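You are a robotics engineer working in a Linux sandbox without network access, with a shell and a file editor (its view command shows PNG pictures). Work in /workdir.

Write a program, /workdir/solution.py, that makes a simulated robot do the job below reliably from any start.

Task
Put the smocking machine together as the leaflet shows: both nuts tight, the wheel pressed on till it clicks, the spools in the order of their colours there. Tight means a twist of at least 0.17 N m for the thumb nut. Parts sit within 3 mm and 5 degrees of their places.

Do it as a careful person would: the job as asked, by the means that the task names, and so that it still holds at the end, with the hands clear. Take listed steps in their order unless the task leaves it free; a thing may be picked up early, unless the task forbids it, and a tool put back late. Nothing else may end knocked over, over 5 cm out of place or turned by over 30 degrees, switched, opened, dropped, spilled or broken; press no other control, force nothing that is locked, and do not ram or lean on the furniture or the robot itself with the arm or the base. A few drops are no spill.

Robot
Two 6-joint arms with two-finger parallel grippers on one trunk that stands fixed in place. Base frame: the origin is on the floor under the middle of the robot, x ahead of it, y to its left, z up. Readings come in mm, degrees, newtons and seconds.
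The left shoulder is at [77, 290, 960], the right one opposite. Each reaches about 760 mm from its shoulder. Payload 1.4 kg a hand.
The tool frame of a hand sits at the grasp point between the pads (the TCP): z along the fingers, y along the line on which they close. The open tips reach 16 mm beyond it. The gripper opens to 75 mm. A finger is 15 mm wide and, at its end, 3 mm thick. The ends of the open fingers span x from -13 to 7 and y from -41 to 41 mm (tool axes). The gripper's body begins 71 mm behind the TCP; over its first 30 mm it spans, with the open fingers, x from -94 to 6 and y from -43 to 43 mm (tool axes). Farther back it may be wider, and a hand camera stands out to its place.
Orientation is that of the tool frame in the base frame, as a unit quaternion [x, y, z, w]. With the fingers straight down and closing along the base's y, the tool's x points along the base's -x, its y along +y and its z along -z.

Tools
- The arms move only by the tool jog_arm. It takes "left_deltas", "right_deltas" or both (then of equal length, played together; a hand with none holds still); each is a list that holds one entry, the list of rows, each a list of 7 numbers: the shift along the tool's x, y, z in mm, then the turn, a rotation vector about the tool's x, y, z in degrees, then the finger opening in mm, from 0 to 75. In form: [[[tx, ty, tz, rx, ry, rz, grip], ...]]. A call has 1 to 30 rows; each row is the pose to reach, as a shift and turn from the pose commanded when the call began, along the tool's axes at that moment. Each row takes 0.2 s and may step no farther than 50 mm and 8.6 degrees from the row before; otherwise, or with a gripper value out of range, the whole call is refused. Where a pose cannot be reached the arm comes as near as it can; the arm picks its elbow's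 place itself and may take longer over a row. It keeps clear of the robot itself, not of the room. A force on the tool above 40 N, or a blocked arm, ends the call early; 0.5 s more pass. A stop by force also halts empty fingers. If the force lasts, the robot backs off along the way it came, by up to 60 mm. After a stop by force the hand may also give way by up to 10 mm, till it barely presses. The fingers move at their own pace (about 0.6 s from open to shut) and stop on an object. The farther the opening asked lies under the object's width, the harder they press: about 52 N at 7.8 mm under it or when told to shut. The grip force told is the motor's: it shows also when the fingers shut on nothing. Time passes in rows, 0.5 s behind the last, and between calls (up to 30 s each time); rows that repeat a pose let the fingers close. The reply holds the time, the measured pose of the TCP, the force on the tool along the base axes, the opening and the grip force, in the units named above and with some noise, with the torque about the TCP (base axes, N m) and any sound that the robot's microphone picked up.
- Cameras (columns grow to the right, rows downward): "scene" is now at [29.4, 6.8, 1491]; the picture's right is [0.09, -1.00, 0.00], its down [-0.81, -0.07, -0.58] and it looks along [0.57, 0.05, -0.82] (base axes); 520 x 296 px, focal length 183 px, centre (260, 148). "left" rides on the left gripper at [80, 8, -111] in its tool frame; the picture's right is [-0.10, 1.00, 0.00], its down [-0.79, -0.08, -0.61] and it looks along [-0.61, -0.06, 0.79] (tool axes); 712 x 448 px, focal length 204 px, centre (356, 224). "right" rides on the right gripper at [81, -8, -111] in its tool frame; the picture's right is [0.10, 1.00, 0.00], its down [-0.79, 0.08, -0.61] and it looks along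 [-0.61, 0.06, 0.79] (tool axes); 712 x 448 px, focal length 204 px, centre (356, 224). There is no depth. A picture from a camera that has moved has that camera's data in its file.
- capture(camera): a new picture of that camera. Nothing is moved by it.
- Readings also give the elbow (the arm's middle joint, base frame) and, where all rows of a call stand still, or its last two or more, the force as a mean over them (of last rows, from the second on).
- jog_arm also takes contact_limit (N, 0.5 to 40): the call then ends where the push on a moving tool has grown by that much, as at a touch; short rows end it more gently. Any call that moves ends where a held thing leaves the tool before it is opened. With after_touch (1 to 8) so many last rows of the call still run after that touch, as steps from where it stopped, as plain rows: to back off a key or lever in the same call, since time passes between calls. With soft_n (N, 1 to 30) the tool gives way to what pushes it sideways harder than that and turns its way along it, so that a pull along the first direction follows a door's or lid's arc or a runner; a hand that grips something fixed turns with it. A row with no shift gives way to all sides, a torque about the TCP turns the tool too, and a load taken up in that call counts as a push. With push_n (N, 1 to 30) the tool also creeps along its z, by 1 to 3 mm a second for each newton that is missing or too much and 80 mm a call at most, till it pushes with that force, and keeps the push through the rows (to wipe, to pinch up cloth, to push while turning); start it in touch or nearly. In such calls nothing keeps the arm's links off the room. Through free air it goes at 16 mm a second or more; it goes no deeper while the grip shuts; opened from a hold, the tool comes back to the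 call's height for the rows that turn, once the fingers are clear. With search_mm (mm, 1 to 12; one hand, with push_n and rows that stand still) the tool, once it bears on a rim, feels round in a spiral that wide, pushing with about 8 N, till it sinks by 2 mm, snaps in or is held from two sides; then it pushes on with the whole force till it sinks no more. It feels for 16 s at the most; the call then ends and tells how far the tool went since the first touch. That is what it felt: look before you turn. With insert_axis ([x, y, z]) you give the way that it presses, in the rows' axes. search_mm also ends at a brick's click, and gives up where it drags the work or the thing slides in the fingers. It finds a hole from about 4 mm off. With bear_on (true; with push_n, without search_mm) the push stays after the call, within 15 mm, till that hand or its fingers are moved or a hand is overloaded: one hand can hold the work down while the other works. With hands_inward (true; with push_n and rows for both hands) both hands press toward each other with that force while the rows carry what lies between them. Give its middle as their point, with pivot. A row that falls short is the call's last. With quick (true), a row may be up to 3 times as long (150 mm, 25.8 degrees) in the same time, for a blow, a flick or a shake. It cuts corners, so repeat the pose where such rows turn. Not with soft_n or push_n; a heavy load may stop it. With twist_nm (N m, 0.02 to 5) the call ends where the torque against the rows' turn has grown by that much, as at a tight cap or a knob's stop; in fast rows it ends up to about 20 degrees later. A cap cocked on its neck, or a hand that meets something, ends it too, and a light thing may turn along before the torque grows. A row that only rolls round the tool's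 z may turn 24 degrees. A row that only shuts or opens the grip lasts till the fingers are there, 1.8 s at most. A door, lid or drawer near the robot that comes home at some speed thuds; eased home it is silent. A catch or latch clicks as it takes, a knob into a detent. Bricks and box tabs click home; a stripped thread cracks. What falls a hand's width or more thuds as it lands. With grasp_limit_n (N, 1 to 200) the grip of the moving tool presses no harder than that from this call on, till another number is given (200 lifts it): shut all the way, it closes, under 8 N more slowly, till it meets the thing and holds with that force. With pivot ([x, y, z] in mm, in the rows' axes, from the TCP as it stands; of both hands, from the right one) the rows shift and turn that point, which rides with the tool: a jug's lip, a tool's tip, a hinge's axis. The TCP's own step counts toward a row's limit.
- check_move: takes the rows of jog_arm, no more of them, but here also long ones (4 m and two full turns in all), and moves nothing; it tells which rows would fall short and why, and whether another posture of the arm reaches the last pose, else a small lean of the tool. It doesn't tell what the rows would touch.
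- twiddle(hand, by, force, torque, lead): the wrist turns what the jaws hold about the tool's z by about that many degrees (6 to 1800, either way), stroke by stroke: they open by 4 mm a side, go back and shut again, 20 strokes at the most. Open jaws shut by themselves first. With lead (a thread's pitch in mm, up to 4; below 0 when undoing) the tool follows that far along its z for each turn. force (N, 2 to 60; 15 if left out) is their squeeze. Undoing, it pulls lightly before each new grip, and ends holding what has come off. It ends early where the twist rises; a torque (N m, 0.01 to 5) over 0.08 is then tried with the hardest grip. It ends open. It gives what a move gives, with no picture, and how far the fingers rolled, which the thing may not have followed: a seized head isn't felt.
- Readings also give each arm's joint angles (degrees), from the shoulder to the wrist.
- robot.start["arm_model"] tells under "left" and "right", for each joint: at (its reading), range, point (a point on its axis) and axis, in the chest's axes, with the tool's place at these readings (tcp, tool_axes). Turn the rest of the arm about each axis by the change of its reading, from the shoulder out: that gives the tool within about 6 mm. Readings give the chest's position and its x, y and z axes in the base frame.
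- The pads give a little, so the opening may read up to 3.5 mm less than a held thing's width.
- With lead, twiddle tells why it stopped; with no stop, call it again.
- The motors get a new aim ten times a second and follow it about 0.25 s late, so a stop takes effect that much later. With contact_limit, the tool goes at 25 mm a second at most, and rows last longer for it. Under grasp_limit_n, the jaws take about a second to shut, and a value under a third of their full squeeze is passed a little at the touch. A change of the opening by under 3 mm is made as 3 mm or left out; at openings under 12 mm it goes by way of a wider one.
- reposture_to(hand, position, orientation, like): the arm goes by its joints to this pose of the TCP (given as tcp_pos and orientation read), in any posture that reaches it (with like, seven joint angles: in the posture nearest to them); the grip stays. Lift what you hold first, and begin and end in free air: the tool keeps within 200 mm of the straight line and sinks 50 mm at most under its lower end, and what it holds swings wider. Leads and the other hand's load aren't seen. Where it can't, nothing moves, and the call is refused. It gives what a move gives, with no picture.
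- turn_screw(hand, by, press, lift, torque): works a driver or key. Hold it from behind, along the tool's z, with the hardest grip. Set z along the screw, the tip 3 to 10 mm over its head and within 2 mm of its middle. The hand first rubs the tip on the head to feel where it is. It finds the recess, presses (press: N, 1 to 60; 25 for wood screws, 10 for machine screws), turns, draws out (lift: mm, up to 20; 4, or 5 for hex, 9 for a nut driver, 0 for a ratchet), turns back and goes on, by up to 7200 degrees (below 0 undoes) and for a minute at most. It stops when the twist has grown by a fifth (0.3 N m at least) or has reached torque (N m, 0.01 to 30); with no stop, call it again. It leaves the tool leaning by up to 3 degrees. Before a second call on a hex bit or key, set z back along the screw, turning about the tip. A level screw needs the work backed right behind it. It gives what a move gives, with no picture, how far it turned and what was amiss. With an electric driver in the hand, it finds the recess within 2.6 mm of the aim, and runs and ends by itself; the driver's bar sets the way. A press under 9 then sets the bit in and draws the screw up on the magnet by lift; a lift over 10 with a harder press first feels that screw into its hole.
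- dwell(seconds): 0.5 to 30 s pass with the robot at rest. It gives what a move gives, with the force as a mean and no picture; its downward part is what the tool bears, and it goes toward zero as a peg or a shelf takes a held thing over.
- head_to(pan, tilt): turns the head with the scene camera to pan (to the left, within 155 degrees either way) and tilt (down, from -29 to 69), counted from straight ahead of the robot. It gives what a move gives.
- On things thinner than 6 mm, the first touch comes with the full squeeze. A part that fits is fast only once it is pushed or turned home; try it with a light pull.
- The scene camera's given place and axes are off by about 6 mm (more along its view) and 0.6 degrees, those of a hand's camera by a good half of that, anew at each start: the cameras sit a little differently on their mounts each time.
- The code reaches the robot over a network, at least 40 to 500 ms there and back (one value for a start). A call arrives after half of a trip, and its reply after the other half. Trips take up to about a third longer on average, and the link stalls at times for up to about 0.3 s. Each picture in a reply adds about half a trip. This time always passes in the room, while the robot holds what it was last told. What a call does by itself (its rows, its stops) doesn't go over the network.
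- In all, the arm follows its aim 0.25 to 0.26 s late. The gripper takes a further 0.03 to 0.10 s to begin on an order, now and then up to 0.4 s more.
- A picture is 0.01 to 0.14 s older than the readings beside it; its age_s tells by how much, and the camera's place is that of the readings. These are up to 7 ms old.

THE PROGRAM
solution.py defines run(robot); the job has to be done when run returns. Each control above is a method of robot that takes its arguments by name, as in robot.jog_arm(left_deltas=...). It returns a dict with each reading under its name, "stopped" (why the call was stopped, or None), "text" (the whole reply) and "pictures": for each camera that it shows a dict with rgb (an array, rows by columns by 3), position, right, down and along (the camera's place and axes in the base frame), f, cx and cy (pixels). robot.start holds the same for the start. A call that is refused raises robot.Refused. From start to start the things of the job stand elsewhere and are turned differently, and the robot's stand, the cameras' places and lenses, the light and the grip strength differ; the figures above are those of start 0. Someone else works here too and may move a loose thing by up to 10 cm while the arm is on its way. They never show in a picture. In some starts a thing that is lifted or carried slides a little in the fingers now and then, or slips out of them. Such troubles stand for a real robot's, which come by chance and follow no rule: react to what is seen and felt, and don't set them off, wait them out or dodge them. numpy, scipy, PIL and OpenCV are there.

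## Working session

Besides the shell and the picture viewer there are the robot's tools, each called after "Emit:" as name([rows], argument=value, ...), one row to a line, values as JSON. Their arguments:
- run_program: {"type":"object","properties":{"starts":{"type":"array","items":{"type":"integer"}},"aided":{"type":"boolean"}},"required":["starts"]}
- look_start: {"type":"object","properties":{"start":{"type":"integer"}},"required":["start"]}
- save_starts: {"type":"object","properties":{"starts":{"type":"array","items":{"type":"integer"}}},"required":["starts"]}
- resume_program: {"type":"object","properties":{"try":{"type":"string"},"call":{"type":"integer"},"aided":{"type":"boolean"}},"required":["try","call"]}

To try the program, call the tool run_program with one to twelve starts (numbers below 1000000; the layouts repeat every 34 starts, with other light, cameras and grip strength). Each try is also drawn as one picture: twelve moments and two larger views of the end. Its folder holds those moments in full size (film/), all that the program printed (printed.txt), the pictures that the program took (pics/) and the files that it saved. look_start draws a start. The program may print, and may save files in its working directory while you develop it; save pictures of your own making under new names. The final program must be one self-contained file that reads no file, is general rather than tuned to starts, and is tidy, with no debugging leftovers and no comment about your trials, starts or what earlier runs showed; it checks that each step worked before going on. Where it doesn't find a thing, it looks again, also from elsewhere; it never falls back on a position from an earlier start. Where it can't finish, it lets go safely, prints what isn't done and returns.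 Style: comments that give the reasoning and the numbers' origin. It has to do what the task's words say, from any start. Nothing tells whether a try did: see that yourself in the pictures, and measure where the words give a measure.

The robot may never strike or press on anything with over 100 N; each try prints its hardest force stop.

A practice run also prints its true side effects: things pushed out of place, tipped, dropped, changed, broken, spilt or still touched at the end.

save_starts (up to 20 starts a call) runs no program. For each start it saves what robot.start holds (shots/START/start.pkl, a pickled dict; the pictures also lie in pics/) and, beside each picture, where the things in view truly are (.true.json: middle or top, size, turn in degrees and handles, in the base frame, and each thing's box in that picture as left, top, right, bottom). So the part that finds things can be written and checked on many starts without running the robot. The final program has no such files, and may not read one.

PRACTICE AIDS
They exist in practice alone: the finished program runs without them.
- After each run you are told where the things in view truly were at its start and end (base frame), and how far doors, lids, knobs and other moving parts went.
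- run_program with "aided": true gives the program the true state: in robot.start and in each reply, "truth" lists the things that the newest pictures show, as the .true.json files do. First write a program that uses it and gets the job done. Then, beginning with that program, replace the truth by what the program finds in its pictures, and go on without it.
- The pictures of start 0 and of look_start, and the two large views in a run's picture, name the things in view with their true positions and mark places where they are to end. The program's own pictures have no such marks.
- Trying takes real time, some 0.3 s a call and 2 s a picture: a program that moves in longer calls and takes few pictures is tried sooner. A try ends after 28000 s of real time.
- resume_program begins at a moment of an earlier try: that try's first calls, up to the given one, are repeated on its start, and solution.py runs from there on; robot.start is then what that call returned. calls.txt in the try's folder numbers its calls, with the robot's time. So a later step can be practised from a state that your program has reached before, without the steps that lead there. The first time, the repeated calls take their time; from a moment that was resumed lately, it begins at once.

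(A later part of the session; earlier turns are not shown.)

Emit:
run_program(starts=[109,123,103], aided=true)

```text
start 109: the program ran to its end; ended at 317 s after 125 calls; force stops 0; side effects: pl cheek0 is still touched; picture: runs/027_start109/film.png
truly, at the start (base frame, mm): slotted cheek middle [510.0, 185.0, 793.0], turned -90.0 degrees; bearing block middle [389.0, 179.0, 756.0], turned -164.0 degrees; top strap middle [255.0, 134.0, 744.0], turned -17.0 degrees; slotted cheek middle [510.0, 115.0, 793.0], turned -90.0 degrees; bearing block middle [510.0, 270.0, 756.0], turned 30.0 degrees; top strap middle [373.0, 61.0, 753.0], turned -20.0 degrees; drive roller middle [460.0, -360.0, 767.0], turned 180.0 degrees; top roller middle [530.0, -350.0, 767.0], turned 180.0 degrees; gathering spool middle [510.0, 34.0, 764.0], turned 101.0 degrees; gathering spool middle [384.0, 280.0, 764.0], turned 41.0 degrees; gathering spool middle [330.0, 50.0, 764.0], turned -90.0 degrees; gathering spool middle [306.0, 203.0, 764.0], turned -90.0 degrees; gathering spool middle [410.0, 222.0, 764.0], turned -76.0 degrees; thumb nut middle [360.0, -255.0, 756.0], turned -135.0 degrees; thumb nut middle [313.0, -181.0, 756.0], turned -173.0 degrees; hand wheel middle [336.0, -420.0, 773.0], turned 180.0 degrees
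truly, at the end (base frame, mm): slotted cheek middle [338.0, 404.0, 929.0], turned -94.0 degrees; bearing block middle [389.0, 179.0, 756.0], turned -164.0 degrees; top strap middle [255.0, 134.0, 744.0], turned -17.0 degrees; slotted cheek middle [486.0, -185.0, 795.0], turned -90.0 degrees; bearing block middle [510.0, 270.0, 756.0], turned 30.0 degrees; top strap middle [373.0, 61.0, 753.0], turned -20.0 degrees; drive roller middle [460.0, -360.0, 767.0], turned 180.0 degrees; top roller middle [530.0, -350.0, 767.0], turned 180.0 degrees; gathering spool middle [510.0, 34.0, 764.0], turned 101.0 degrees; gathering spool middle [384.0, 280.0, 764.0], turned 41.0 degrees; gathering spool middle [330.0, 50.0, 764.0], turned -90.0 degrees; gathering spool middle [306.0, 203.0, 764.0], turned -90.0 degrees; gathering spool middle [410.0, 222.0, 764.0], turned -76.0 degrees; thumb nut middle [360.0, -255.0, 756.0], turned -135.0 degrees; thumb nut middle [313.0, -181.0, 756.0], turned -173.0 degrees; hand wheel middle [337.0, -420.0, 773.0], turned 180.0 degrees
fitted: right cheek
left cheek: the cheek jams
left cheek: there is no way to put the cheek aside
left cheek: there is no way to put the cheek aside
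left cheek: there is no way to put the cheek aside
left cheek: there is no way to put the cheek aside
left cheek: there is no way to put the cheek aside
left cheek: there is no way to put the cheek aside
left cheek: there is no way to put the cheek aside
giving up: there is no way to put the cheek aside
while leaving: there is no way to put the cheek aside
while leaving: there is no way to put the cheek aside
not done: left cheek, drive roller, right bearing block, left bearing block, top roller, right top strap, left top strap, right thumb nut, left thumb nut, hand wheel, spool 1 from the left, spool 2 from the left, spool 3 from the left, spool 4 from the left, spool 5 from the left
clock 317 calls 125 real 404 cpu 120 base [0. 0.] yaw -90.0 worst right bearing block 457.8, left bearing block 289.5, right top strap 279.5

start 123: the program ran to its end; ended at 1044 s after 418 calls; force stops 0; side effects: none; picture: runs/027_start123/film.png
truly, at the start (base frame, mm): slotted cheek middle [610.0, 135.0, 793.0], turned -90.0 degrees; bearing block middle [472.0, 200.0, 756.0], turned 50.0 degrees; top strap middle [351.0, 100.0, 747.0], turned 11.0 degrees; slotted cheek middle [610.0, 65.0, 793.0], turned -90.0 degrees; bearing block middle [401.0, 216.0, 756.0], turned 18.0 degrees; top strap middle [525.0, -12.0, 753.0], turned -6.0 degrees; drive roller middle [560.0, -410.0, 767.0], turned 180.0 degrees; top roller middle [630.0, -400.0, 767.0], turned 180.0 degrees; gathering spool middle [620.0, 14.0, 764.0], turned 96.0 degrees; gathering spool middle [553.0, 292.0, 755.0], turned 32.0 degrees; gathering spool middle [430.0, 0.0, 764.0], turned -90.0 degrees; gathering spool middle [580.0, 210.0, 764.0], turned -110.0 degrees; gathering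 spool middle [542.0, 341.0, 755.0], turned -122.0 degrees; thumb nut middle [506.0, -359.0, 756.0], turned -169.0 degrees; thumb nut middle [512.0, -563.0, 752.0], turned -177.0 degrees; hand wheel middle [436.0, -470.0, 773.0], turned 180.0 degrees
truly, at the end (base frame, mm): slotted cheek middle [585.0, -65.0, 795.0], turned -90.0 degrees; bearing block middle [587.0, -235.0, 800.0], turned 90.0 degrees; top strap middle [351.0, 100.0, 747.0], turned 11.0 degrees; slotted cheek middle [586.0, -236.0, 795.0], turned -90.0 degrees; bearing block middle [401.0, 216.0, 756.0], turned 18.0 degrees; top strap middle [411.0, -120.0, 753.0], turned -15.0 degrees; drive roller middle [586.0, -160.0, 787.0], turned -180.0 degrees; top roller middle [630.0, -400.0, 767.0], turned 180.0 degrees; gathering spool middle [500.0, 130.0, 764.0], turned -175.0 degrees; gathering spool middle [553.0, 292.0, 755.0], turned 32.0 degrees; gathering spool middle [430.0, 0.0, 764.0], turned -90.0 degrees; gathering spool middle [580.0, 210.0, 764.0], turned -110.0 degrees; gathering spool middle [542.0, 341.0, 755.0], turned -122.0 degrees; thumb nut middle [506.0, -359.0, 756.0], turned -169.0 degrees; thumb nut middle [512.0, -563.0, 752.0], turned -177.0 degrees; hand wheel middle [437.0, -470.0, 773.0], turned 180.0 degrees
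right cheek: the cheek jams
fitted: right cheek
fitted: left cheek
drive roller: the drive roller does not sit right
fitted: drive roller
right bearing block: the bearing block does not sit in the fingers as it should
fitted: right bearing block
left bearing block: no grasp brings the bearing block to its place
left bearing block: no grasp brings the bearing block to its place
left bearing block: no grasp brings the bearing block to its place
left bearing block: no grasp brings the bearing block to its place
left bearing block: no grasp brings the bearing block to its place
left bearing block: no grasp brings the bearing block to its place
left bearing block: no grasp brings the bearing block to its place
left bearing block: no grasp brings the bearing block to its place
giving up: no grasp brings the bearing block to its place
not done: left bearing block, top roller, right top strap, left top strap, right thumb nut, left thumb nut, hand wheel, spool 1 from the left, spool 2 from the left, spool 3 from the left, spool 4 from the left, spool 5 from the left
clock 1044 calls 418 real 1009 cpu 273

start 103: the program ran to its end; ended at 2458 s after 943 calls; force stops 2, the hardest at 47 N; side effects: none; picture: runs/027_start103/film.png
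truly, at the start (base frame, mm): slotted cheek middle [510.0, 285.0, 793.0], turned -90.0 degrees; bearing block middle [435.0, 275.0, 756.0], turned 103.0 degrees; top strap middle [298.0, 40.0, 753.0], turned 103.0 degrees; slotted cheek middle [510.0, 215.0, 793.0], turned -90.0 degrees; bearing block middle [330.0, 470.0, 747.0], turned 126.0 degrees; top strap middle [353.0, -104.0, 753.0], turned 147.0 degrees; drive roller middle [460.0, -260.0, 767.0], turned 180.0 degrees; top roller middle [530.0, -250.0, 767.0], turned 180.0 degrees; gathering spool middle [330.0, 200.0, 764.0], turned -90.0 degrees; gathering spool middle [400.0, 427.0, 755.0], turned 174.0 degrees; gathering spool middle [444.0, 171.0, 764.0], turned 173.0 degrees; gathering spool middle [458.0, 391.0, 764.0], turned -108.0 degrees; gathering spool middle [308.0, 292.0, 764.0], turned -147.0 degrees; thumb nut middle [347.0, -198.0, 756.0], turned 102.0 degrees; thumb nut middle [262.0, -271.0, 751.0], turned 63.0 degrees; hand wheel middle [336.0, -320.0, 773.0], turned 180.0 degrees
truly, at the end (base frame, mm): slotted cheek middle [502.0, 29.0, 795.0], turned -104.0 degrees; bearing block middle [477.0, -296.0, 766.0], turned 68.0 degrees; top strap middle [503.0, 29.0, 824.0], turned 77.0 degrees; slotted cheek middle [473.0, -290.0, 766.0], turned -112.0 degrees; bearing block middle [502.0, 30.0, 788.0], turned 78.0 degrees; top strap middle [456.0, -264.0, 761.0], turned -113.0 degrees; drive roller middle [462.0, -89.0, 778.0], turned -62.0 degrees; top roller middle [621.0, -32.0, 753.0], turned -170.0 degrees; gathering spool middle [331.0, 200.0, 764.0], turned -90.0 degrees; gathering spool middle [400.0, 427.0, 755.0], turned 174.0 degrees; gathering spool middle [445.0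, 171.0, 764.0], turned 173.0 degrees; gathering spool middle [459.0, 391.0, 764.0], turned -108.0 degrees; gathering spool middle [309.0, 292.0, 764.0], turned -147.0 degrees; thumb nut middle [434.0, -260.0, 762.0], turned 29.0 degrees; thumb nut middle [261.0, -271.0, 750.0], turned 60.0 degrees; hand wheel middle [337.0, -320.0, 773.0], turned -180.0 degrees
fitted: right cheek
fitted: left cheek
fitted: drive roller
fitted: right bearing block
left bearing block: the bearing block jams
left bearing block: things have moved about the bearing block
left bearing block: things have moved about the bearing block
left bearing block: the bearing block is not where it was
left bearing block: the bearing block is not where it was
left bearing block: things have moved about the bearing block
left bearing block: the left arm does not reach there
fitted: left bearing block
fitted: top roller
fitted: right top strap
fitted: left top strap
right thumb nut: the thumb nut does not go in
right thumb nut: the thumb nut does not go in
right thumb nut: the thumb nut does not go in
right thumb nut: the thumb nut is not where it was
right thumb nut: the thumb nut does not go in
right thumb nut: stopped in row 29 (right hand): the force on the tool passed its limit at 47 N (the readings are from after the stop); the commanded pose is now the measured one
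right thumb nut: stopped in row 5 (right hand): the force on the tool passed its limit at 41 N (the readings are from after the stop); the commanded pose is now the measured one
right thumb nut: the thumb nut is not where it was
giving up: the thumb nut is not where it was
not done: right thumb nut, left thumb nut, hand wheel, spool 1 from the left, spool 2 from the left, spool 3 from the left, spool 4 from the left, spool 5 from the left
clock 2458 calls 943 real 3816 cpu 738
```

```bash
cd /workdir && grep -v "^look" runs/027_start109/trace.txt | cut -c1-170 | head -120
```

```text
board [ 453.45 -104.05   -0.03] [ 0.    0.   -0.13] 0.85
leaflet [ 191.87 -111.46  741.78] [-0.16 -0.07  3.73] 0.83
mount left 0.92 [ 0.85 -4.   -2.76 -0.17 -0.01  0.12]
mount right 0.89 [-2.04  2.8   4.31  0.34 -0.05  0.21]
holder cheek 0.79 1465 [ 0.12 -0.06 -0.06 -0.03 -0.17  0.03]
holder cheek 0.75 822 [-0.27 -0.02  0.03 -0.1  -0.07  0.17]
holder drive roller 0.67 1224 [-0.21 -0.01  0.36  0.03 -0.   -0.04]
holder top roller 0.73 731 [-0.1  -0.06 -0.13  0.01  0.   -0.04]
holder hand wheel 0.78 419 [-0.22  1.    0.4  -0.39 -0.   -0.5 ]
found spool [-76.21 379.93 764.1 ] [-0.01 -0.    1.  ] False 140 0.81 0.65
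found spool [-50.14 321.9  764.27] [ 0.   -0.01  1.  ] False 127 0.75 0.74
found thumb nut [-147.06  -80.66  755.81] [-0.01 -0.01  1.  ] False 86 0.79 0.96
found spool [ 49.98 134.   764.2 ] [ 0.01 -0.01  1.  ] False 132 0.81 0.71
found thumb nut [-100.05 -154.87  755.67] [-0.01 -0.01  1.  ] False 81 0.74 0.99
found bearing block [ 49.79 370.06 756.15] [-0.   -0.01  1.  ] False 109 0.70 0.87
found spool [-154.05  303.    763.94] [ 0. -0.  1.] False 163 0.85 0.97
found top strap [-205.29  234.34  744.5 ] [-0.    0.01  1.  ] False 151 0.88 0.94
found spool [-130.13  150.01  763.89] [-0.01 -0.01  1.  ] False 152 0.81 0.78
found top strap [-87.17 161.01 753.35] [-0.  0.  1.] False 149 0.87 0.67
found bearing block [-71.21 279.02 756.21] [ 0. -0.  1.] False 102 0.72 0.67
drawing 0.89 [ 0.86  1.22 -0.87  0.11 -0.16  0.08] 0.7334553582831992 False
===== cheek [ 50.12 214.94 750.94] right 4.1 to [ 25. -85. 753.] call 45
sight cheek 0.78 425 [-0.47  0.48  0.05  0.13  0.28  0.13] #47 T(0.3 -0.3 -0.2)
sight cheek 0.81 428 [-0.04 -0.    0.1   0.04  0.01  0.07] #49 T(0.3 -0.3 -0.3)
  at part [ 0.4  -1.68 -0.73 -0.36  0.18 -0.25]
  at part [-0.65 -1.42 -2.46 -0.37  0.16 -0.17]
  at part [ 3.28  3.73  5.49  0.68 -0.69 -0.15]
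  width 11.6 12.0 [ 0.73 -0.23  0.11]
  held 0.85 274 [-0.43 -0.07  0.1  -0.03  0.01  0.1 ] [-0.43  0.68  0.1  -0.07  0.01 -0.11] #55 T(0.7 -0.0 0.6)
  hold 0 0.82 320 [-0.65  0.02  0.46  0.02  0.09 -0.06] 11.6 [ 4.1  6.2 -4. ] #57 T(-0.0 -0.8 -0.0)
base 0.88 1229 0.81 987 [-0.07  0.13 -0.03] [-0.07  0.13 -0.03]
  hold 0 0.83 319 [ 0.01 -0.06 -0.07 -0.01 -0.36 -0.02] 11.6 [0.7 0.3 3.2] #59 T(-0.1 0.0 -0.3)
  hold 0 0.82 316 [ 0.22 -0.04 -0.04  0.03  0.39 -0.06] 11.6 [-3.1 -0.1  2.3] #61 T(0.4 -0.3 0.2)
  over [-3.29 -1.94  0.33] [-0.19  0.59 -0.16]
  over [ 0.01 -0.26  2.84] [-0.03  0.11 -0.09]
  hold 0 0.84 287 [ 0.25 -0.01 -0.38  0.01 -0.27 -0.05] 11.2 [-3.7 -1.5 -1.3] #65 T(1.0 0.4 0.2)
  rim 12 [0. 0. 0.] 8.6 [-3.7 -1.5 -1.3]
  hold 0 0.84 242 [ 0.37 -0.02 -0.21 -0.02  0.29 -0.03] 11.2 [ 0.  -0.8  3.6] #67 T(0.4 0.2 0.6)
  seat 0.1 [ 0.  -0.8  3.6]
sits cheek 0.77 555 [-1.08 -0.28  0.91 -0.16 -0.07 -0.19] [ 25. -85. 753.]
DONE right cheek 71 139.6
===== cheek [ 49.73 284.98 751.03] left 0.9 to [ 25.  85. 753.] call 71
sight cheek 0.73 249 [-0.47 -0.17 -0.   -0.17  0.19 -0.23] #74 T(0.6 -0.0 -0.3)
sight cheek 0.72 249 [-0.4  -0.01 -0.05 -0.05  0.15  0.05] #76 T(0.9 -0.0 -0.2)
  at part [-0.24 -0.94 -0.01  0.04  0.02 -0.22]
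  width 11.6 12.0 [-6.87  2.23  0.95]
  held 0.76 217 [ 0.92 -0.    0.15  0.05 -0.08 -0.05] [ 0.92 -0.36  0.15  0.16 -0.08 -0.22] #80 T(0.1 -0.6 -0.4)
  hold 0 0.76 257 [-0.68  0.03 -0.32 -0.04 -0.79  0.14] 11.6 [ 1.6 -1.6 -4. ] #82 T(0.5 -0.5 -0.7)
base 0.91 1730 0.85 1375 [ 0.18 -0.28  0.01] [ 0.18 -0.28  0.01]
  hold 0 0.77 259 [-0.14  0.01 -0.27  0.04 -0.32 -0.05] 11.6 [0.2 0.2 2.1] #84 T(0.6 -0.1 -1.0)
  hold 0 0.75 251 [ 0.04 -0.    0.03  0.03  0.04 -0.08] 11.6 [-4.2  3.6  0.6] #86 T(0.6 -0.7 -0.8)
  over [-0.27 -0.79  3.49] [-0.17 -0.08  0.14]
  over [-2.02  1.11  1.44] [0.08 0.25 0.19]
  over [-1.11  0.23  2.27] [-0.03  0.11  0.17]
  hold 0 0.73 244 [ 0.18  0.03 -0.07 -0.01  0.1  -0.  ] 11.6 [-6.5  6.1  4.1] #91 T(0.9 -0.1 -0.7)
  rim 12 [0. 0. 0.] 12.4 [-6.5  6.1  4.1]
  hold 2 0.76 261 [ 5.49  0.14 -1.68 -0.    3.85  0.1 ] 11.6 [ 2.8 -1.7 -3.6] #93 T(3.4 0.1 0.5)
  over [-2.26  0.51  0.36] [ 0.06  0.61 -0.08]
  over [-1.16  1.74  0.95] [0.04 0.54 0.11]
  over [-0.01 -0.75  2.92] [-0.19  0.26 -0.02]
  hold 0 0.76 240 [ 0.27  0.06  0.1  -0.07  0.54  0.05] 11.6 [ 5.8 -5.7  4. ] #98 T(3.1 0.1 0.1)
  rim 12 [0. 0. 0.] 10.6 [ 5.8 -5.7  4. ]
  hold 0 0.76 237 [ 0.25  0.05  0.12 -0.06  0.42  0.01] 11.6 [-5.1  0.1 12.6] #100 T(3.8 -0.4 1.0)
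  seat 9.8 [-5.1  0.1 12.6]
  hold 0 0.78 242 [ 0.17  0.06  0.07 -0.03  0.21  0.02] 11.6 [-9.2  5.7  9.5] #102 T(3.9 -0.7 1.4)
  seat 9.4 [-9.2  5.7  9.5]
  hold 0 0.79 242 [ 0.13  0.05 -0.01 -0.04  0.12  0.01] 11.6 [-7.7  3.8 11.4] #104 T(3.7 -0.6 1.5)
  seat 9.3 [-7.7  3.8 11.4]
TROUBLE left cheek the cheek jams 105 204.8
TROUBLE left cheek there is no way to put the cheek aside 107 207.6
TROUBLE left cheek there is no way to put the cheek aside 109 219.3
TROUBLE left cheek there is no way to put the cheek aside 111 231.0
TROUBLE left cheek there is no way to put the cheek aside 113 242.7
TROUBLE left cheek there is no way to put the cheek aside 115 254.4
TROUBLE left cheek there is no way to put the cheek aside 117 266.1
TROUBLE left cheek there is no way to put the cheek aside 119 277.5
JUDGE right cheek [ 1.   0.  -0.2] yaw -90.0 tilt 0
JUDGE left cheek [-11.   10.   67.8] yaw -90.0 tilt 2
JUDGE drive roller [ -25.  -250.8  -20. ] yaw 180.0 tilt 90
JUDGE right bearing block [ 25. 455. -44.] yaw 30.0 tilt 0
JUDGE left bearing block [ 25. 285. -44.] yaw 30.0 tilt 0
JUDGE top roller [  45. -250.  -46.] yaw 180.0 tilt 90
JUDGE right top strap [-112.   246.   -71.3] yaw -20.0 tilt 0
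JUDGE left top strap [-112.    76.   -71.3] yaw -20.0 tilt 0
JUDGE right thumb nut [-141.5  -70.   -79.5] yaw -135.0 tilt 0
JUDGE left thumb nut [-188.5 -166.   -79.5] yaw -173.0 tilt 0
JUDGE hand wheel [-148.  -209.8  -14. ] yaw 180.0 tilt 90
JUDGE spool 1 from the left [-83.  70. -16.] yaw -90.0 tilt 0
JUDGE spool 2 from the left [ 97.  94. -16.] yaw 101.0 tilt 0
JUDGE spool 3 from the left [ 97. 134. -16.] yaw 101.0 tilt 0
JUDGE spool 4 from the left [ 97. 174. -16.] yaw 101.0 tilt 0
JUDGE spool 5 from the left [ 97. 214. -16.] yaw 101.0 tilt 0
END clock 317 calls 125 real 404 cpu 120 base [0. 0.] yaw -90.0 worst right bearing block 457.8, left bearing block 289.5, right top strap 279.5
```

```bash
cd /workdir; ls; wc -l src/*; ls runs | tail -5; ls runs/027_start123 | head -30
```

```text
__pycache__
build.py
dev
explib.py
kin.py
old
pics
runs
shots
solution.py
src
start0
tab.py
v.py
      0 src/__pycache__
     92 src/a_geom.py
     66 src/b_joints.py
    123 src/c_shape.py
    276 src/d_parts.py
    264 src/e_find.py
    217 src/e_view.py
     67 src/f_hand.py
    280 src/g_arm.py
     35 src/h_board.py
     46 src/h_leaflet.py
    135 src/i_plan.py
    149 src/j_carry.py
    116 src/k_seat.py
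    119 src/l_nut.py
     72 src/m_wheel.py
    112 src/n_search.py
    238 src/o_job.py
   2407 total
026_start6
026_start8
027_start103
027_start109
027_start123
calls.txt
dbg_0060.jpg
dbg_0062.jpg
dbg_0068.jpg
dbg_0070.jpg
dbg_0072.jpg
dbg_0074.jpg
dbg_0077.jpg
dbg_0079.jpg
dbg_0081.jpg
dbg_0083.jpg
dbg_0088.jpg
dbg_0093.jpg
dbg_0101.jpg
dbg_0103.jpg
dbg_0107.jpg
dbg_0109.jpg
dbg_0111.jpg
dbg_0113.jpg
dbg_0118.jpg
dbg_0120.jpg
dbg_0127.jpg
dbg_0129.jpg
dbg_0135.jpg
dbg_0137.jpg
dbg_0139.jpg
dbg_0141.jpg
dbg_0146.jpg
dbg_0148.jpg
dbg_0155.jpgwc: src/__pycache__: Is a directory
```

```bash
cd /workdir; cat src/a_geom.py src/b_joints.py src/c_shape.py src/d_parts.py
```

```text
import itertools

import cv2
import numpy as np
from scipy.spatial import ConvexHull
from scipy.spatial.transform import Rotation

# ----------------------------------------------------------------------------
# Poses: 4 x 4 matrices, millimetres and degrees
# ----------------------------------------------------------------------------

X, Y, Z = np.eye(3)


def unit(v):
    v = np.asarray(v, float)
    return v / np.maximum(np.linalg.norm(v, axis=-1, keepdims=True), 1e-12)


def norm(v):
    return float(np.linalg.norm(v))


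def wrap(angle, period=360.0):
    return (angle + period / 2) % period - period / 2


def rot(axis, degrees=1.0):
    """Rotation matrix of the rotation vector axis * degrees."""
    return cv2.Rodrigues(np.radians(np.asarray(axis, float) * degrees))[0]


def rotvec(R):
    return Rotation.from_matrix(R[:3, :3]).as_rotvec(degrees=True)


def pose(p=(0, 0, 0), R=None):
    T = np.eye(4)
    T[:3, 3] = p
    if R is not None:
        T[:3, :3] = R
    return T


def inv(T):
    return pose(-T[:3, :3].T @ T[:3, 3], T[:3, :3].T)


def apply(T, points):
    """The points moved by the pose T; an array of poses gives a set of points for each."""
    if T.ndim > 2:
        return np.asarray(points, float) @ T[..., :3, :3].swapaxes(-1, -2) + T[..., None, :3, 3]
    return np.asarray(points, float) @ T[:3, :3].T + T[:3, 3]


def nudge(T, step):
    """T shifted by step[:3] and turned about its own origin by step[3:], both in the outer axes."""
    return pose(T[:3, 3] + step[:3], rot(step[3:]) @ T[:3, :3])


def gap(T, ref):
    """The step that nudges ref to T."""
    return np.r_[T[:3, 3] - ref[:3, 3], rotvec(T[:3, :3] @ ref[:3, :3].T)]


def shifted(T, by):
    return pose(by) @ T


def turned(T, about, R):
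    """T turned by R round the point `about`."""
    return pose(about + R @ (T[:3, 3] - about), R @ T[:3, :3])


def heading(v):
    return float(np.degrees(np.arctan2(v[1], v[0])))


def angle_between(a, b):
    return float(np.degrees(np.arccos(np.clip(unit(a) @ unit(b), -1, 1))))


def swing(a, b):
    """The smallest rotation that takes direction a to direction b."""
    axis = np.cross(unit(a), unit(b))
    if norm(axis) < 1e-9:
        axis = np.cross(a, X if abs(unit(a)[0]) < 0.9 else Y)
    return rot(unit(axis), angle_between(a, b))


def trace(*words):  # DEV
    with open("trace.txt", "a") as f: print(*[np.array2string(w, precision=2, suppress_small=True, max_line_width=200) if isinstance(w, np.ndarray) else w for w in words], file=f)  # DEV
from a_geom import *
# ----------------------------------------------------------------------------
# Kinematics. Lengths and ranges are those of the robot's arm model; side is 1 for the left arm, -1 for the right
# ----------------------------------------------------------------------------

DOWN = np.diag([-1.0, 1.0, -1.0])  # the tool's axes with the fingers straight down
UPPER_ARM, FOREARM, WRIST, HAND = np.array([[0, 0, 264], [245, 0, 60], [0, 0, -74], [-44, 0, -166.3]])
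SHOULDER_OUT = 20.0
# The elbow is straight at 14 degrees, and near that the arm loses its way; 38 costs only 11 mm of reach.
JOINT_RANGE = np.array([[-148, 173], [-88, 118], [38, 175], [-88, 88], [2, 178], [-118, 118]], float)


def pointing(p, azimuth, tilt):
    """The tool at p, its fingers tilted from straight down toward the azimuth, closing along a level line."""
    return pose(p, rot(Z, azimuth) @ rot(Y, -tilt) @ DOWN)


def shoulder(side):
    return np.array([60.0, 300.0 * side, 960.0])


def chain(side, q):
    """The tool's pose at the joint angles q, and each joint's axis and a point on it."""
    a = rot(Z, -side * q[0])
    b = a @ rot(Y, q[1])
    c = b @ rot(Y, q[2] - 90)
    d = c @ rot(Y, q[3] - 90)
    e = d @ rot(X, side * (q[4] - 90))
    f = e @ rot(Z, side * q[5])
    points = np.cumsum([shoulder(side), a @ X * SHOULDER_OUT, b @ UPPER_ARM, c @ FOREARM, d @ WRIST, 0 * X], axis=0)
    axes = np.array([-side * Z, a @ Y, a @ Y, a @ Y, side * d @ X, side * e @ Z])
    return pose(points[-1] + f @ HAND, f @ DOWN), axes, points


def forward(side, q):
    return chain(side, q)[0]


def jacobian(side, q, offset=0.0):
    """Shift (mm) and turn (degrees) of the point at this offset from the TCP, for a degree of each joint."""
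    T, axes, points = chain(side, q)
    return np.c_[np.radians(np.cross(axes, T[:3, 3] + offset - points)), axes].T


def backward(side, T):
    """The joint angles for one tool pose or an array of them. Beyond reach, the elbow comes out straight."""
    f = T[..., :3, :3] @ DOWN
    wrist = T[..., :3, 3] - f @ HAND - shoulder(side)
    pan = np.arctan2(wrist[..., 1], wrist[..., 0])
    cos, sin = np.cos(pan)[..., None], np.sin(pan)[..., None]
    ahead, across = cos * f[..., 0, :] + sin * f[..., 1, :], cos * f[..., 1, :] - sin * f[..., 0, :]
    pitch = np.arctan2(ahead[..., 2], f[..., 2, 2])
    lean, roll = -np.arcsin(np.clip(across[..., 2], -1, 1)), np.arctan2(across[..., 0], across[..., 1])
    out = np.hypot(wrist[..., 0], wrist[..., 1]) - SHOULDER_OUT - WRIST[2] * np.sin(pitch)
    up = wrist[..., 2] - WRIST[2] * np.cos(pitch)
    upper, fore = norm(UPPER_ARM), norm(FOREARM)
    bend = np.arccos(np.clip((out ** 2 + up ** 2 - upper ** 2 - fore ** 2) / (2 * upper * fore), -1, 1))
    lift = np.arctan2(out, up) - np.arctan2(fore * np.sin(bend), upper + fore * np.cos(bend))
    elbow = bend + np.arctan2(FOREARM[2], FOREARM[0])
    q = [-side * pan, lift, elbow, pitch - lift - elbow + np.pi, np.pi / 2 + side * lean, side * roll]
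    return np.degrees(np.stack(q, -1))


def spare(q):
    """Degrees left to the nearest end of a joint's range."""
    return np.minimum(q - JOINT_RANGE[:, 0], JOINT_RANGE[:, 1] - q).min(-1)
from a_geom import *
# ----------------------------------------------------------------------------
# Shapes: the edges that a camera can see, and convex solids that hide them
# ----------------------------------------------------------------------------


class Solid:
    """A convex body, kept as its corners and its faces' planes."""

    def __init__(self, corners):
        self.corners = np.asarray(corners, float)
        self.planes = np.unique(ConvexHull(self.corners).equations.round(6), axis=0)
        self.middle = (self.corners.min(0) + self.corners.max(0)) / 2
        self.radius = np.linalg.norm(self.corners - self.middle, axis=1).max()

    def hides(self, points, eye):
        """Which points lie behind this body, seen from eye. It is thinned so as not to hide its own edges."""
        ray = eye - points
        t = np.clip(((self.middle - points) * ray).sum(1) / (ray * ray).sum(1), 0, 1)
        near = np.flatnonzero(((points + t[:, None] * ray - self.middle) ** 2).sum(1) < self.radius ** 2)
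        hidden = np.zeros(len(points), bool)
        if len(near):
            height = points[near] @ self.planes[:, :3].T + self.planes[:, 3] + 0.12
            rate = ray[near] @ self.planes[:, :3].T
            t = -height / np.where(np.abs(rate) < 1e-9, 1e-9, rate)
            enter = np.where(rate <= -1e-9, t, 0).max(1).clip(0, None)
            hidden[near] = enter < np.where(rate > -1e-9, t, 1).min(1).clip(None, 1)
        return hidden

    def cloud(self, pitch):
        """Points all over the surface, about `pitch` apart."""
        points = []
        for a, b, c in self.corners[ConvexHull(self.corners).simplices]:
            count = int(2 * max(norm(b - a), norm(c - a), norm(c - b)) / pitch) + 1
            u, v = np.array(np.triu_indices(count + 1))[..., None] / count
            points.append(a + v * (b - a) + u * (c - b))
        points = np.vstack([self.corners] + points)
        return points[np.unique(np.floor(points / pitch), axis=0, return_index=True)[1]]


def box_corners(lo, hi):
    return np.array(list(itertools.product(*zip(lo, hi))), float)


def circle(centre, axis, radius, count):
    """Points and tangents of a circle round a coordinate axis."""
    u, v = np.roll(axis, 1), np.roll(axis, 2)
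    a = (np.arange(count)[:, None] + 0.5) * 2 * np.pi / count
    return centre + radius * (np.cos(a) * u + np.sin(a) * v), np.cos(a) * v - np.sin(a) * u


class Shape:
    """A thing's edges as rows of: point, tangent, length, and a radius where the row is the axis of a round
    side, whose outline depends on the eye."""

    def __init__(self, pitch=1.0):
        self.pitch = pitch
        self.rows = np.zeros((0, 8))
        self.solids = []

    def line(self, a, b, radius=0.0):
        a, b = np.asarray(a, float), np.asarray(b, float)
        count = max(2, int(round(norm(b - a) / self.pitch)))
        t = (np.arange(count)[:, None] + 0.5) / count
        rest = np.tile(np.r_[unit(b - a), norm(b - a) / count, radius], (count, 1))
        self.rows = np.vstack([self.rows, np.hstack([a + t * (b - a), rest])])

    def loop(self, corners):
        for a, b in zip(corners, np.roll(corners, 1, axis=0)):
            self.line(a, b)

    def rectangle(self, x0, x1, y0, y1, z):
        self.loop([(x0, y0, z), (x1, y0, z), (x1, y1, z), (x0, y1, z)])

    def rim(self, centre, axis, radius):
        count = max(12, int(round(2 * np.pi * radius / self.pitch)))
        rest = np.tile([2 * np.pi * radius / count, 0], (count, 1))
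        self.rows = np.vstack([self.rows, np.hstack([*circle(np.asarray(centre), axis, radius, count), rest])])

    def box(self, lo, hi, edges=True):
        corners = box_corners(lo, hi)
        self.solids.append(Solid(corners))
        for a, b in itertools.combinations(corners, 2):
            if edges and np.count_nonzero(a - b) == 1:
                self.line(a, b)

    def prism(self, outline, y0, y1):
        """The edges of an outline in x and z, drawn out along y."""
        for y in (y0, y1):
            self.loop([(x, y, z) for x, z in outline])
        for x, z in outline:
            self.line((x, y0, z), (x, y1, z))

    def rod(self, centre, axis, radius, start, end, rims=(True, True)):
        ends = [np.asarray(centre) + axis * start, np.asarray(centre) + axis * end]
        self.solids.append(Solid(np.vstack([circle(e, axis, radius, 16)[0] for e in ends])))
        self.line(*ends, radius)
        self.line(*ends, -radius)
        for e, drawn in zip(ends, rims):
            if drawn:
                self.rim(e, axis, radius)

    def edges(self, eye):
        """Points, tangents and lengths of all edges for an eye in the shape's frame, hidden ones too."""
        point, tangent, radius = self.rows[:, :3], self.rows[:, 3:6], self.rows[:, 7:]
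        out = eye - point
        out -= tangent * (out * tangent).sum(1, keepdims=True)
        sine = np.clip(np.abs(radius) / np.maximum(np.linalg.norm(out, axis=1, keepdims=True), 1e-6), 0, 1)
        out = unit(out)
        point = point + radius * np.sqrt(1 - sine ** 2) * np.cross(tangent, out) + np.abs(radius) * sine * out
        return point, tangent, self.rows[:, 6]

    def hides(self, points, eye):
        hidden = np.zeros(len(points), bool)
        for solid in self.solids:
            hidden |= solid.hides(points, eye)
        return hidden

    def corners(self):
        return np.vstack([s.corners for s in self.solids])

    def cloud(self, pitch):
        return np.vstack([s.cloud(pitch) for s in self.solids])
from c_shape import *
# ----------------------------------------------------------------------------
# The kit, as measured in close pictures. All places are in the board's frame: its origin is under the middle of
# the machine's base, x runs away from the robot, y to the left, and z is the height over the floor
# ----------------------------------------------------------------------------

TABLE, MAT, BASE = 740.0, 749.1, 765.0  # heights of the three surfaces
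BOARD = np.array([[-190.0, -400.0], [130.0, 400.0]])
SLOT_X, SLOT_Y = 25.0, 85.0  # middles of the base's two slots
PIN_X, PIN_Y, PIN_TOP = -47.0, (80.0, 40.0, 0.0, -40.0, -80.0), 787.0  # the spools' pins, from the left
CHEEK_FOOT = 753.0  # height of a seated cheek's bottom
CHEEK_HEIGHT, CHEEK_SLOT, STUD_X, STUD_TOP = 67.0, 28.0, 16.5, 84.5  # in the cheek's own frame
JOURNAL, SHOULDER = 6.0, 99.0  # a roller's bearing radius, and where the drive roller steps down for the wheel
LYING = rot(X, 90)  # lays a round part's axis (its z) along -y


def slot(shape, x, y, top):
    """A slot for a cheek."""
    shape.rectangle(x - 25.5, x + 25.5, y - 6.4, y + 6.4, top)
    shape.box((x - 25.5, y - 6.4, top - 1), (x + 25.5, y + 6.4, top - 0.5), edges=False)


def board_shape():
    s = Shape(2.5)
    s.box((*BOARD[0], TABLE), (*BOARD[1], MAT), edges=False)
    s.rectangle(-185.1, 124.9, -395.1, 395.1, MAT)
    s.box((10, 180, MAT), (90, 320, 760.9))  # the cheeks' rack
    s.box((-155, -340, MAT), (-95.2, -300, 758.9))  # the wheel's stand
    for side in (1, -1):
        slot(s, 50, 250 + side * 35, 760.9)
        s.box((-13.5, side * 83 - 255, MAT), (83.5, side * 83 - 245, 767))  # the rollers' cradle
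    s.pitch = 1.0
    for y in PIN_Y:
        s.rod((-130, 200 + 1.25 * y, 0), Z, 1.9, MAT, 761.2, (False, True))  # pegs for spare spools
    return s


def base_shape():
    s = Shape(2.5)
    s.box((-70, -100, MAT), (70, 100, BASE))
    for side in (1, -1):
        slot(s, SLOT_X, side * SLOT_Y, BASE)
    s.pitch = 1.0
    for y in PIN_Y:
        s.rod((PIN_X, y, 0), Z, 2.4, BASE, PIN_TOP, (False, True))
    return s


def leaflet_shape():
    """The leaflet on its easel. The origin is under the middle of its lower edge, at the table's height."""
    s = Shape(4.0)
    s.loop(on_leaflet([(-210, 0), (210, 0), (210, 300), (-210, 300)]))
    s.pitch = 1.5
    s.line(*on_leaflet([(-76, 33), (-6, 11.5)]))  # the base in the drawing of the finished machine
    s.line(*on_leaflet([(-6, 11.5), (15, 29.5)]))
    s.solids.append(Solid(np.vstack([on_leaflet([(-210, 300), (210, 300), (-210, 0), (210, 0)]), box_corners((0, -210, 0), (193, 210, 1))])))
    return s


def on_leaflet(places):
    """Points of the leaflet, given in mm to the right and up from the middle of its lower edge. It leans by 30 degrees."""
    return np.asarray(places, float) @ [-Y, rot(Y, 30) @ Z] + Z * 5.4


def cheek_shape():
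    s, top, low = Shape(), CHEEK_HEIGHT - 0.2, CHEEK_SLOT - 0.2
    s.prism([(-24.8, 0), (24.8, 0), (24.8, top), (6.4, top), (6.4, low), (-6.4, low), (-6.4, top), (-24.8, top)], -5.9, 5.9)
    for x0, x1, z in ((-24.8, -6.4, top), (6.4, 24.8, top), (-24.8, 24.8, low)):
        s.box((x0, -5.9, 0), (x1, 5.9, z), edges=False)
    s.rod((STUD_X, 0, 0), Z, 2.9, top, STUD_TOP)
    s.rod((-STUD_X, 0, 0), Z, 2.65, top, 74.7)
    return s


def roller_shape(drive):
    s = Shape(1.5)
    s.rod(0 * Z, Z, 12.65, -73, 73)
    s.rod(0 * Z, Z, 5.9, -94, -73, (True, False))
    s.rod(0 * Z, Z, 5.9, 73, SHOULDER if drive else 94, (False, True))
    if drive:
        s.rod(0 * Z, Z, 3.8, SHOULDER, 112.3, (False, True))
    return s


def block_shape():
    s = Shape(0.7)
    s.box((-10.9, 7, -7), (10.9, 9.4, 7))
    s.box((-10.9, -9.4, -7), (10.9, -7, 7))
    s.box((-5.8, -7, -7), (5.8, 7, 7))
    return s


def strap_shape():
    s = Shape(0.7)
    s.box((-24.85, -7.2, -4.35), (24.85, 7.2, 4.35))
    for x, z in itertools.product((STUD_X, -STUD_X), (4.35, -4.35)):
        s.rim((x, 0, z), Z, 3.5)
    return s


def nut_shape():
    s = Shape(0.7)
    s.rod(0 * Z, Z, 12.3, -1.8, 6.7)
    s.rod(0 * Z, Z, 6.0, -6.7, -1.8, (True, False))
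    for z in (6.7, -6.7):
        s.rim(z * Z, Z, 3.5)
    return s


def wheel_shape():
    s = Shape()
    s.rod(0 * Z, Z, 21.9, -7.6, 7.6)
    s.rim(-7.9 * Z, Z, 4.2)
    return s


def spool_shape():
    s = Shape(0.7)
    s.rod(0 * Z, Z, 11.1, -14.3, 14.3, (False, False))
    for z in (15, -15):
        s.rod(0 * Z, Z, 11.8, *sorted((z, z * 14.3 / 15)))
        s.rim(z * Z, Z, 3.5)
    return s


class Kind:
    """A sort of part.
    grips: closing axis, point between the pads, width, how far the tips may reach past that point (best first), cost;
    rests: the axes that point up when it lies still, the usual one first;
    flips: the axes about which half a turn leaves it the same, as any turn about z does for a round part;
    weight in N."""

    def __init__(self, name, shape, grips, rests, flips=(), round_part=False, weight=0.2):
        self.name, self.shape, self.round, self.weight = name, shape, round_part, weight
        self.rests = [swing(up, Z) for up in rests]
        self.flips = [np.eye(3)] + [rot(axis, 180) for axis in flips]
        spins = [rot(Z, a) for a in range(0, 360, 10)] if round_part else [np.eye(3)]
        self.alike = np.array([pose(R=flip @ spin) for flip in self.flips for spin in spins])
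        self.corners, self.cloud = shape.corners(), shape.cloud(3.0)
        grasps = []  # the tool's pose in the part's frame, coming from all round each closing axis
        for axis, point, width, depths, cost in grips:
            for y, angle, depth in itertools.product((axis, -axis), range(0, 360, 5), depths):
                z = rot(axis, angle) @ np.roll(axis, 1)
                T = pose(point, np.c_[np.cross(y, z), y, z]) @ pose(Z * depth - TIP_MIDDLE)
                grasps.append((T, width, cost + 0.25 * abs(depths[0] - depth)))
        self.grasps, self.widths, self.costs = map(np.array, zip(*grasps))
        Kind.known[name] = self  # DEV

    known = {}  # DEV
    def __reduce__(self): return (kind_named, (self.name,))  # DEV

    def resting(self, R, x, y, level):
        """Its pose when it is turned by R and its lowest point is at that level."""
        return pose((x, y, level - (self.corners @ R[2]).min()), R)

    def upright(self, T):
        """Whether at the pose T it lies the usual way up."""
        return ((T @ self.alike)[:, 2, :3] @ self.rests[0][2]).max() > 0.99


def kind_named(name): return Kind.known[name]  # DEV
TIP_MIDDLE = np.array([1.75, 0, 16])  # the middle of the fingers' end edge, in the tool frame
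CHEEK = Kind("cheek", cheek_shape(), [(Y, (-14, 0, 52), 12.0, (10,), 0), (X, (0, 0, 55), 49.6, (6, 3, 0), 4)],
             (Z, Y, -Y, X, -X), weight=0.8)
DRIVE_ROLLER = Kind("drive roller", roller_shape(True), [(X, (0, 0, 0), 25.3, (9, 6, 4), 0)], (X,), (), True, 3.0)
TOP_ROLLER = Kind("top roller", roller_shape(False), [(X, (0, 0, 0), 25.3, (9, 6, 4), 0)], (X,), (X,), True, 3.0)
BLOCK = Kind("bearing block", block_shape(), [(Y, (0, 0, 0), 19.0, (3, 1, 0, -1, -2), 0), (X, (0, 0, 0), 21.8, (3, 1, -1), 4),
                                              (Z, (0, 0, 0), 14.0, (3, 1, -1), 4)], (Z, X, Y), (X, Y, Z))
STRAP = Kind("top strap", strap_shape(), [(Y, (0, 0, 0), 14.5, (2, 1, 0, -1), 0), (X, (0, 0, 0), 49.7, (2, 0, -1), 4),
                                          (Z, (0, 0, 0), 8.7, (3, 1), 4)], (Z, Y), (X, Y, Z))
NUT = Kind("thumb nut", nut_shape(), [(X, (0, 0, 2.5), 24.6, (5, 3, 1), 0)], (Z, X, -Z), (), True)
WHEEL = Kind("hand wheel", wheel_shape(), [(X, (0, 0, 0), 44.0, (5, 3, 1), 0)], (X, Z, -Z), (), True, 0.3)
SPOOL = Kind("spool", spool_shape(), [(X, (0, 0, 0), 23.0, (4, 1, -2), 0)], (Z, X), (X,), True)
PARTS = {CHEEK: 2, DRIVE_ROLLER: 1, BLOCK: 2, TOP_ROLLER: 1, STRAP: 2, NUT: 2, WHEEL: 1, SPOOL: 5}
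# How a part sits in the board's rack, cradle or stand. Whether it is there is for the pictures to tell.
HOLDERS = [(CHEEK, pose((50, 215, 751))), (CHEEK, pose((50, 285, 751))), (DRIVE_ROLLER, pose((0, -250, 766.8), LYING)),
           (TOP_ROLLER, pose((70, -250, 766.8), LYING)), (WHEEL, pose((-123.5, -320, 772.7), LYING))]


class Thing:
    """One part and where it is believed to be; if it is lost, where it was seen last, or None."""

    def __init__(self, kind):
        self.kind, self.T, self.colour = kind, None, None
        self.lost, self.held, self.fitted, self.leaning = True, False, False, False

    @property
    def body(self):
        return self.kind.shape, self.T


class Relief:
    """The height of whatever stands on the table, on a grid of 1 mm. The hands come from above, so a pose that
    clears this can also be reached straight down."""

    LOW, SIZE = np.array([-620.0, -850.0]), np.array([980, 1800])

    def __init__(self, bodies, under=None):
        self.heights = np.full(self.SIZE, TABLE, np.float32) if under is None else under.heights.copy()
        self.widened = {}
        for shape, T in bodies:
            for solid in shape.solids:
                cells = self.cells(apply(T, solid.corners))
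                (i0, j0), (i1, j1) = cells.min(0), cells.max(0) + 1
                x, y = np.ogrid[i0:i1, j0:j1]
                top, bottom = np.inf, -np.inf
                for *normal, offset in solid.planes @ inv(T):
                    level = -(normal[0] * (x + self.LOW[0]) + normal[1] * (y + self.LOW[1]) + offset)
                    if normal[2] > -1e-5:
                        top = np.minimum(top, level / max(normal[2], 1e-5))
                    else:
                        bottom = np.maximum(bottom, level / normal[2])
                patch = self.heights[i0:i1, j0:j1]
                patch[:] = np.where(top >= bottom, np.maximum(patch, top), patch)

    def cells(self, points):
        return np.round(points[..., :2] - self.LOW).astype(int).clip(0, self.SIZE - 1)

    def height(self, points, margin):
        """The height of the highest thing within `margin` mm of each point."""
        if margin not in self.widened:
            disc = cv2.getStructuringElement(cv2.MORPH_ELLIPSE, (2 * margin + 1,) * 2)
            self.widened[margin] = cv2.dilate(self.heights, disc)
        cells = self.cells(points)
        return self.widened[margin][cells[..., 0], cells[..., 1]]

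    def clearance(self, points, margin):
        return (points[..., 2] - self.height(points, margin)).min(-1)


class World:
    """The board, the machine's base on it, the parts, and where the robot stands (site: its frame in the board's)."""

    def __init__(self, site):
        self.site = site
        self.board, self.base = (board_shape(), np.eye(4)), (base_shape(), np.eye(4))
        self.things, self.scenery = [Thing(kind) for kind, count in PARTS.items() for _ in range(count)], []
        beam, cloths = Shape(), Shape()
        beam.box((-100, -420, TABLE), (125, 420, 900), edges=False)  # it carries the arms
        cloths.box((-230, 660, TABLE), (320, 940, 850), edges=False)  # heaps at the table's left end
        self.ground = Relief([self.board, (beam, site), (cloths, np.eye(4))])

    def machine(self):
        return [self.base] + [t.body for t in self.things if t.fitted and not t.held]

    def move_base(self, T):
        """The base lies loose on the mat, and takes along what is fitted to it."""
        for thing in self.things:
            if thing.fitted:
                thing.T = T @ inv(self.base[1]) @ thing.T
        self.base = self.base[0], T

    def lost(self):
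        return [t for t in self.things if t.lost]

    def loose(self):
        return [t for t in self.things if not (t.fitted or t.held or t.lost)]

    def bodies(self, but=None):
        """All that stands still."""
        return [self.board, self.base] + self.scenery + [t.body for t in self.things if not (t.held or t.lost or t is but)]

    def relief(self, but=None):
        return Relief(self.bodies(but)[1:], self.ground)

    def floors(self):
        """The broad boxes of the board and the base, on which a part can lie: (solid, pose), the lowest first."""
        return [(s, T) for shape, T in (self.board, self.base) for s in shape.solids if np.ptp(s.corners, axis=0)[:2].min() > 45]

    def level(self, points):
        """The height of the floor under each point."""
        level = np.full(np.shape(points)[:-1], TABLE)
        for solid, T in self.floors():
            over = (np.abs(apply(inv(T), points) - solid.middle)[..., :2] < np.ptp(solid.corners, axis=0)[:2] / 2).all(-1)
            level[over] = solid.corners[:, 2].max()
        return level
```

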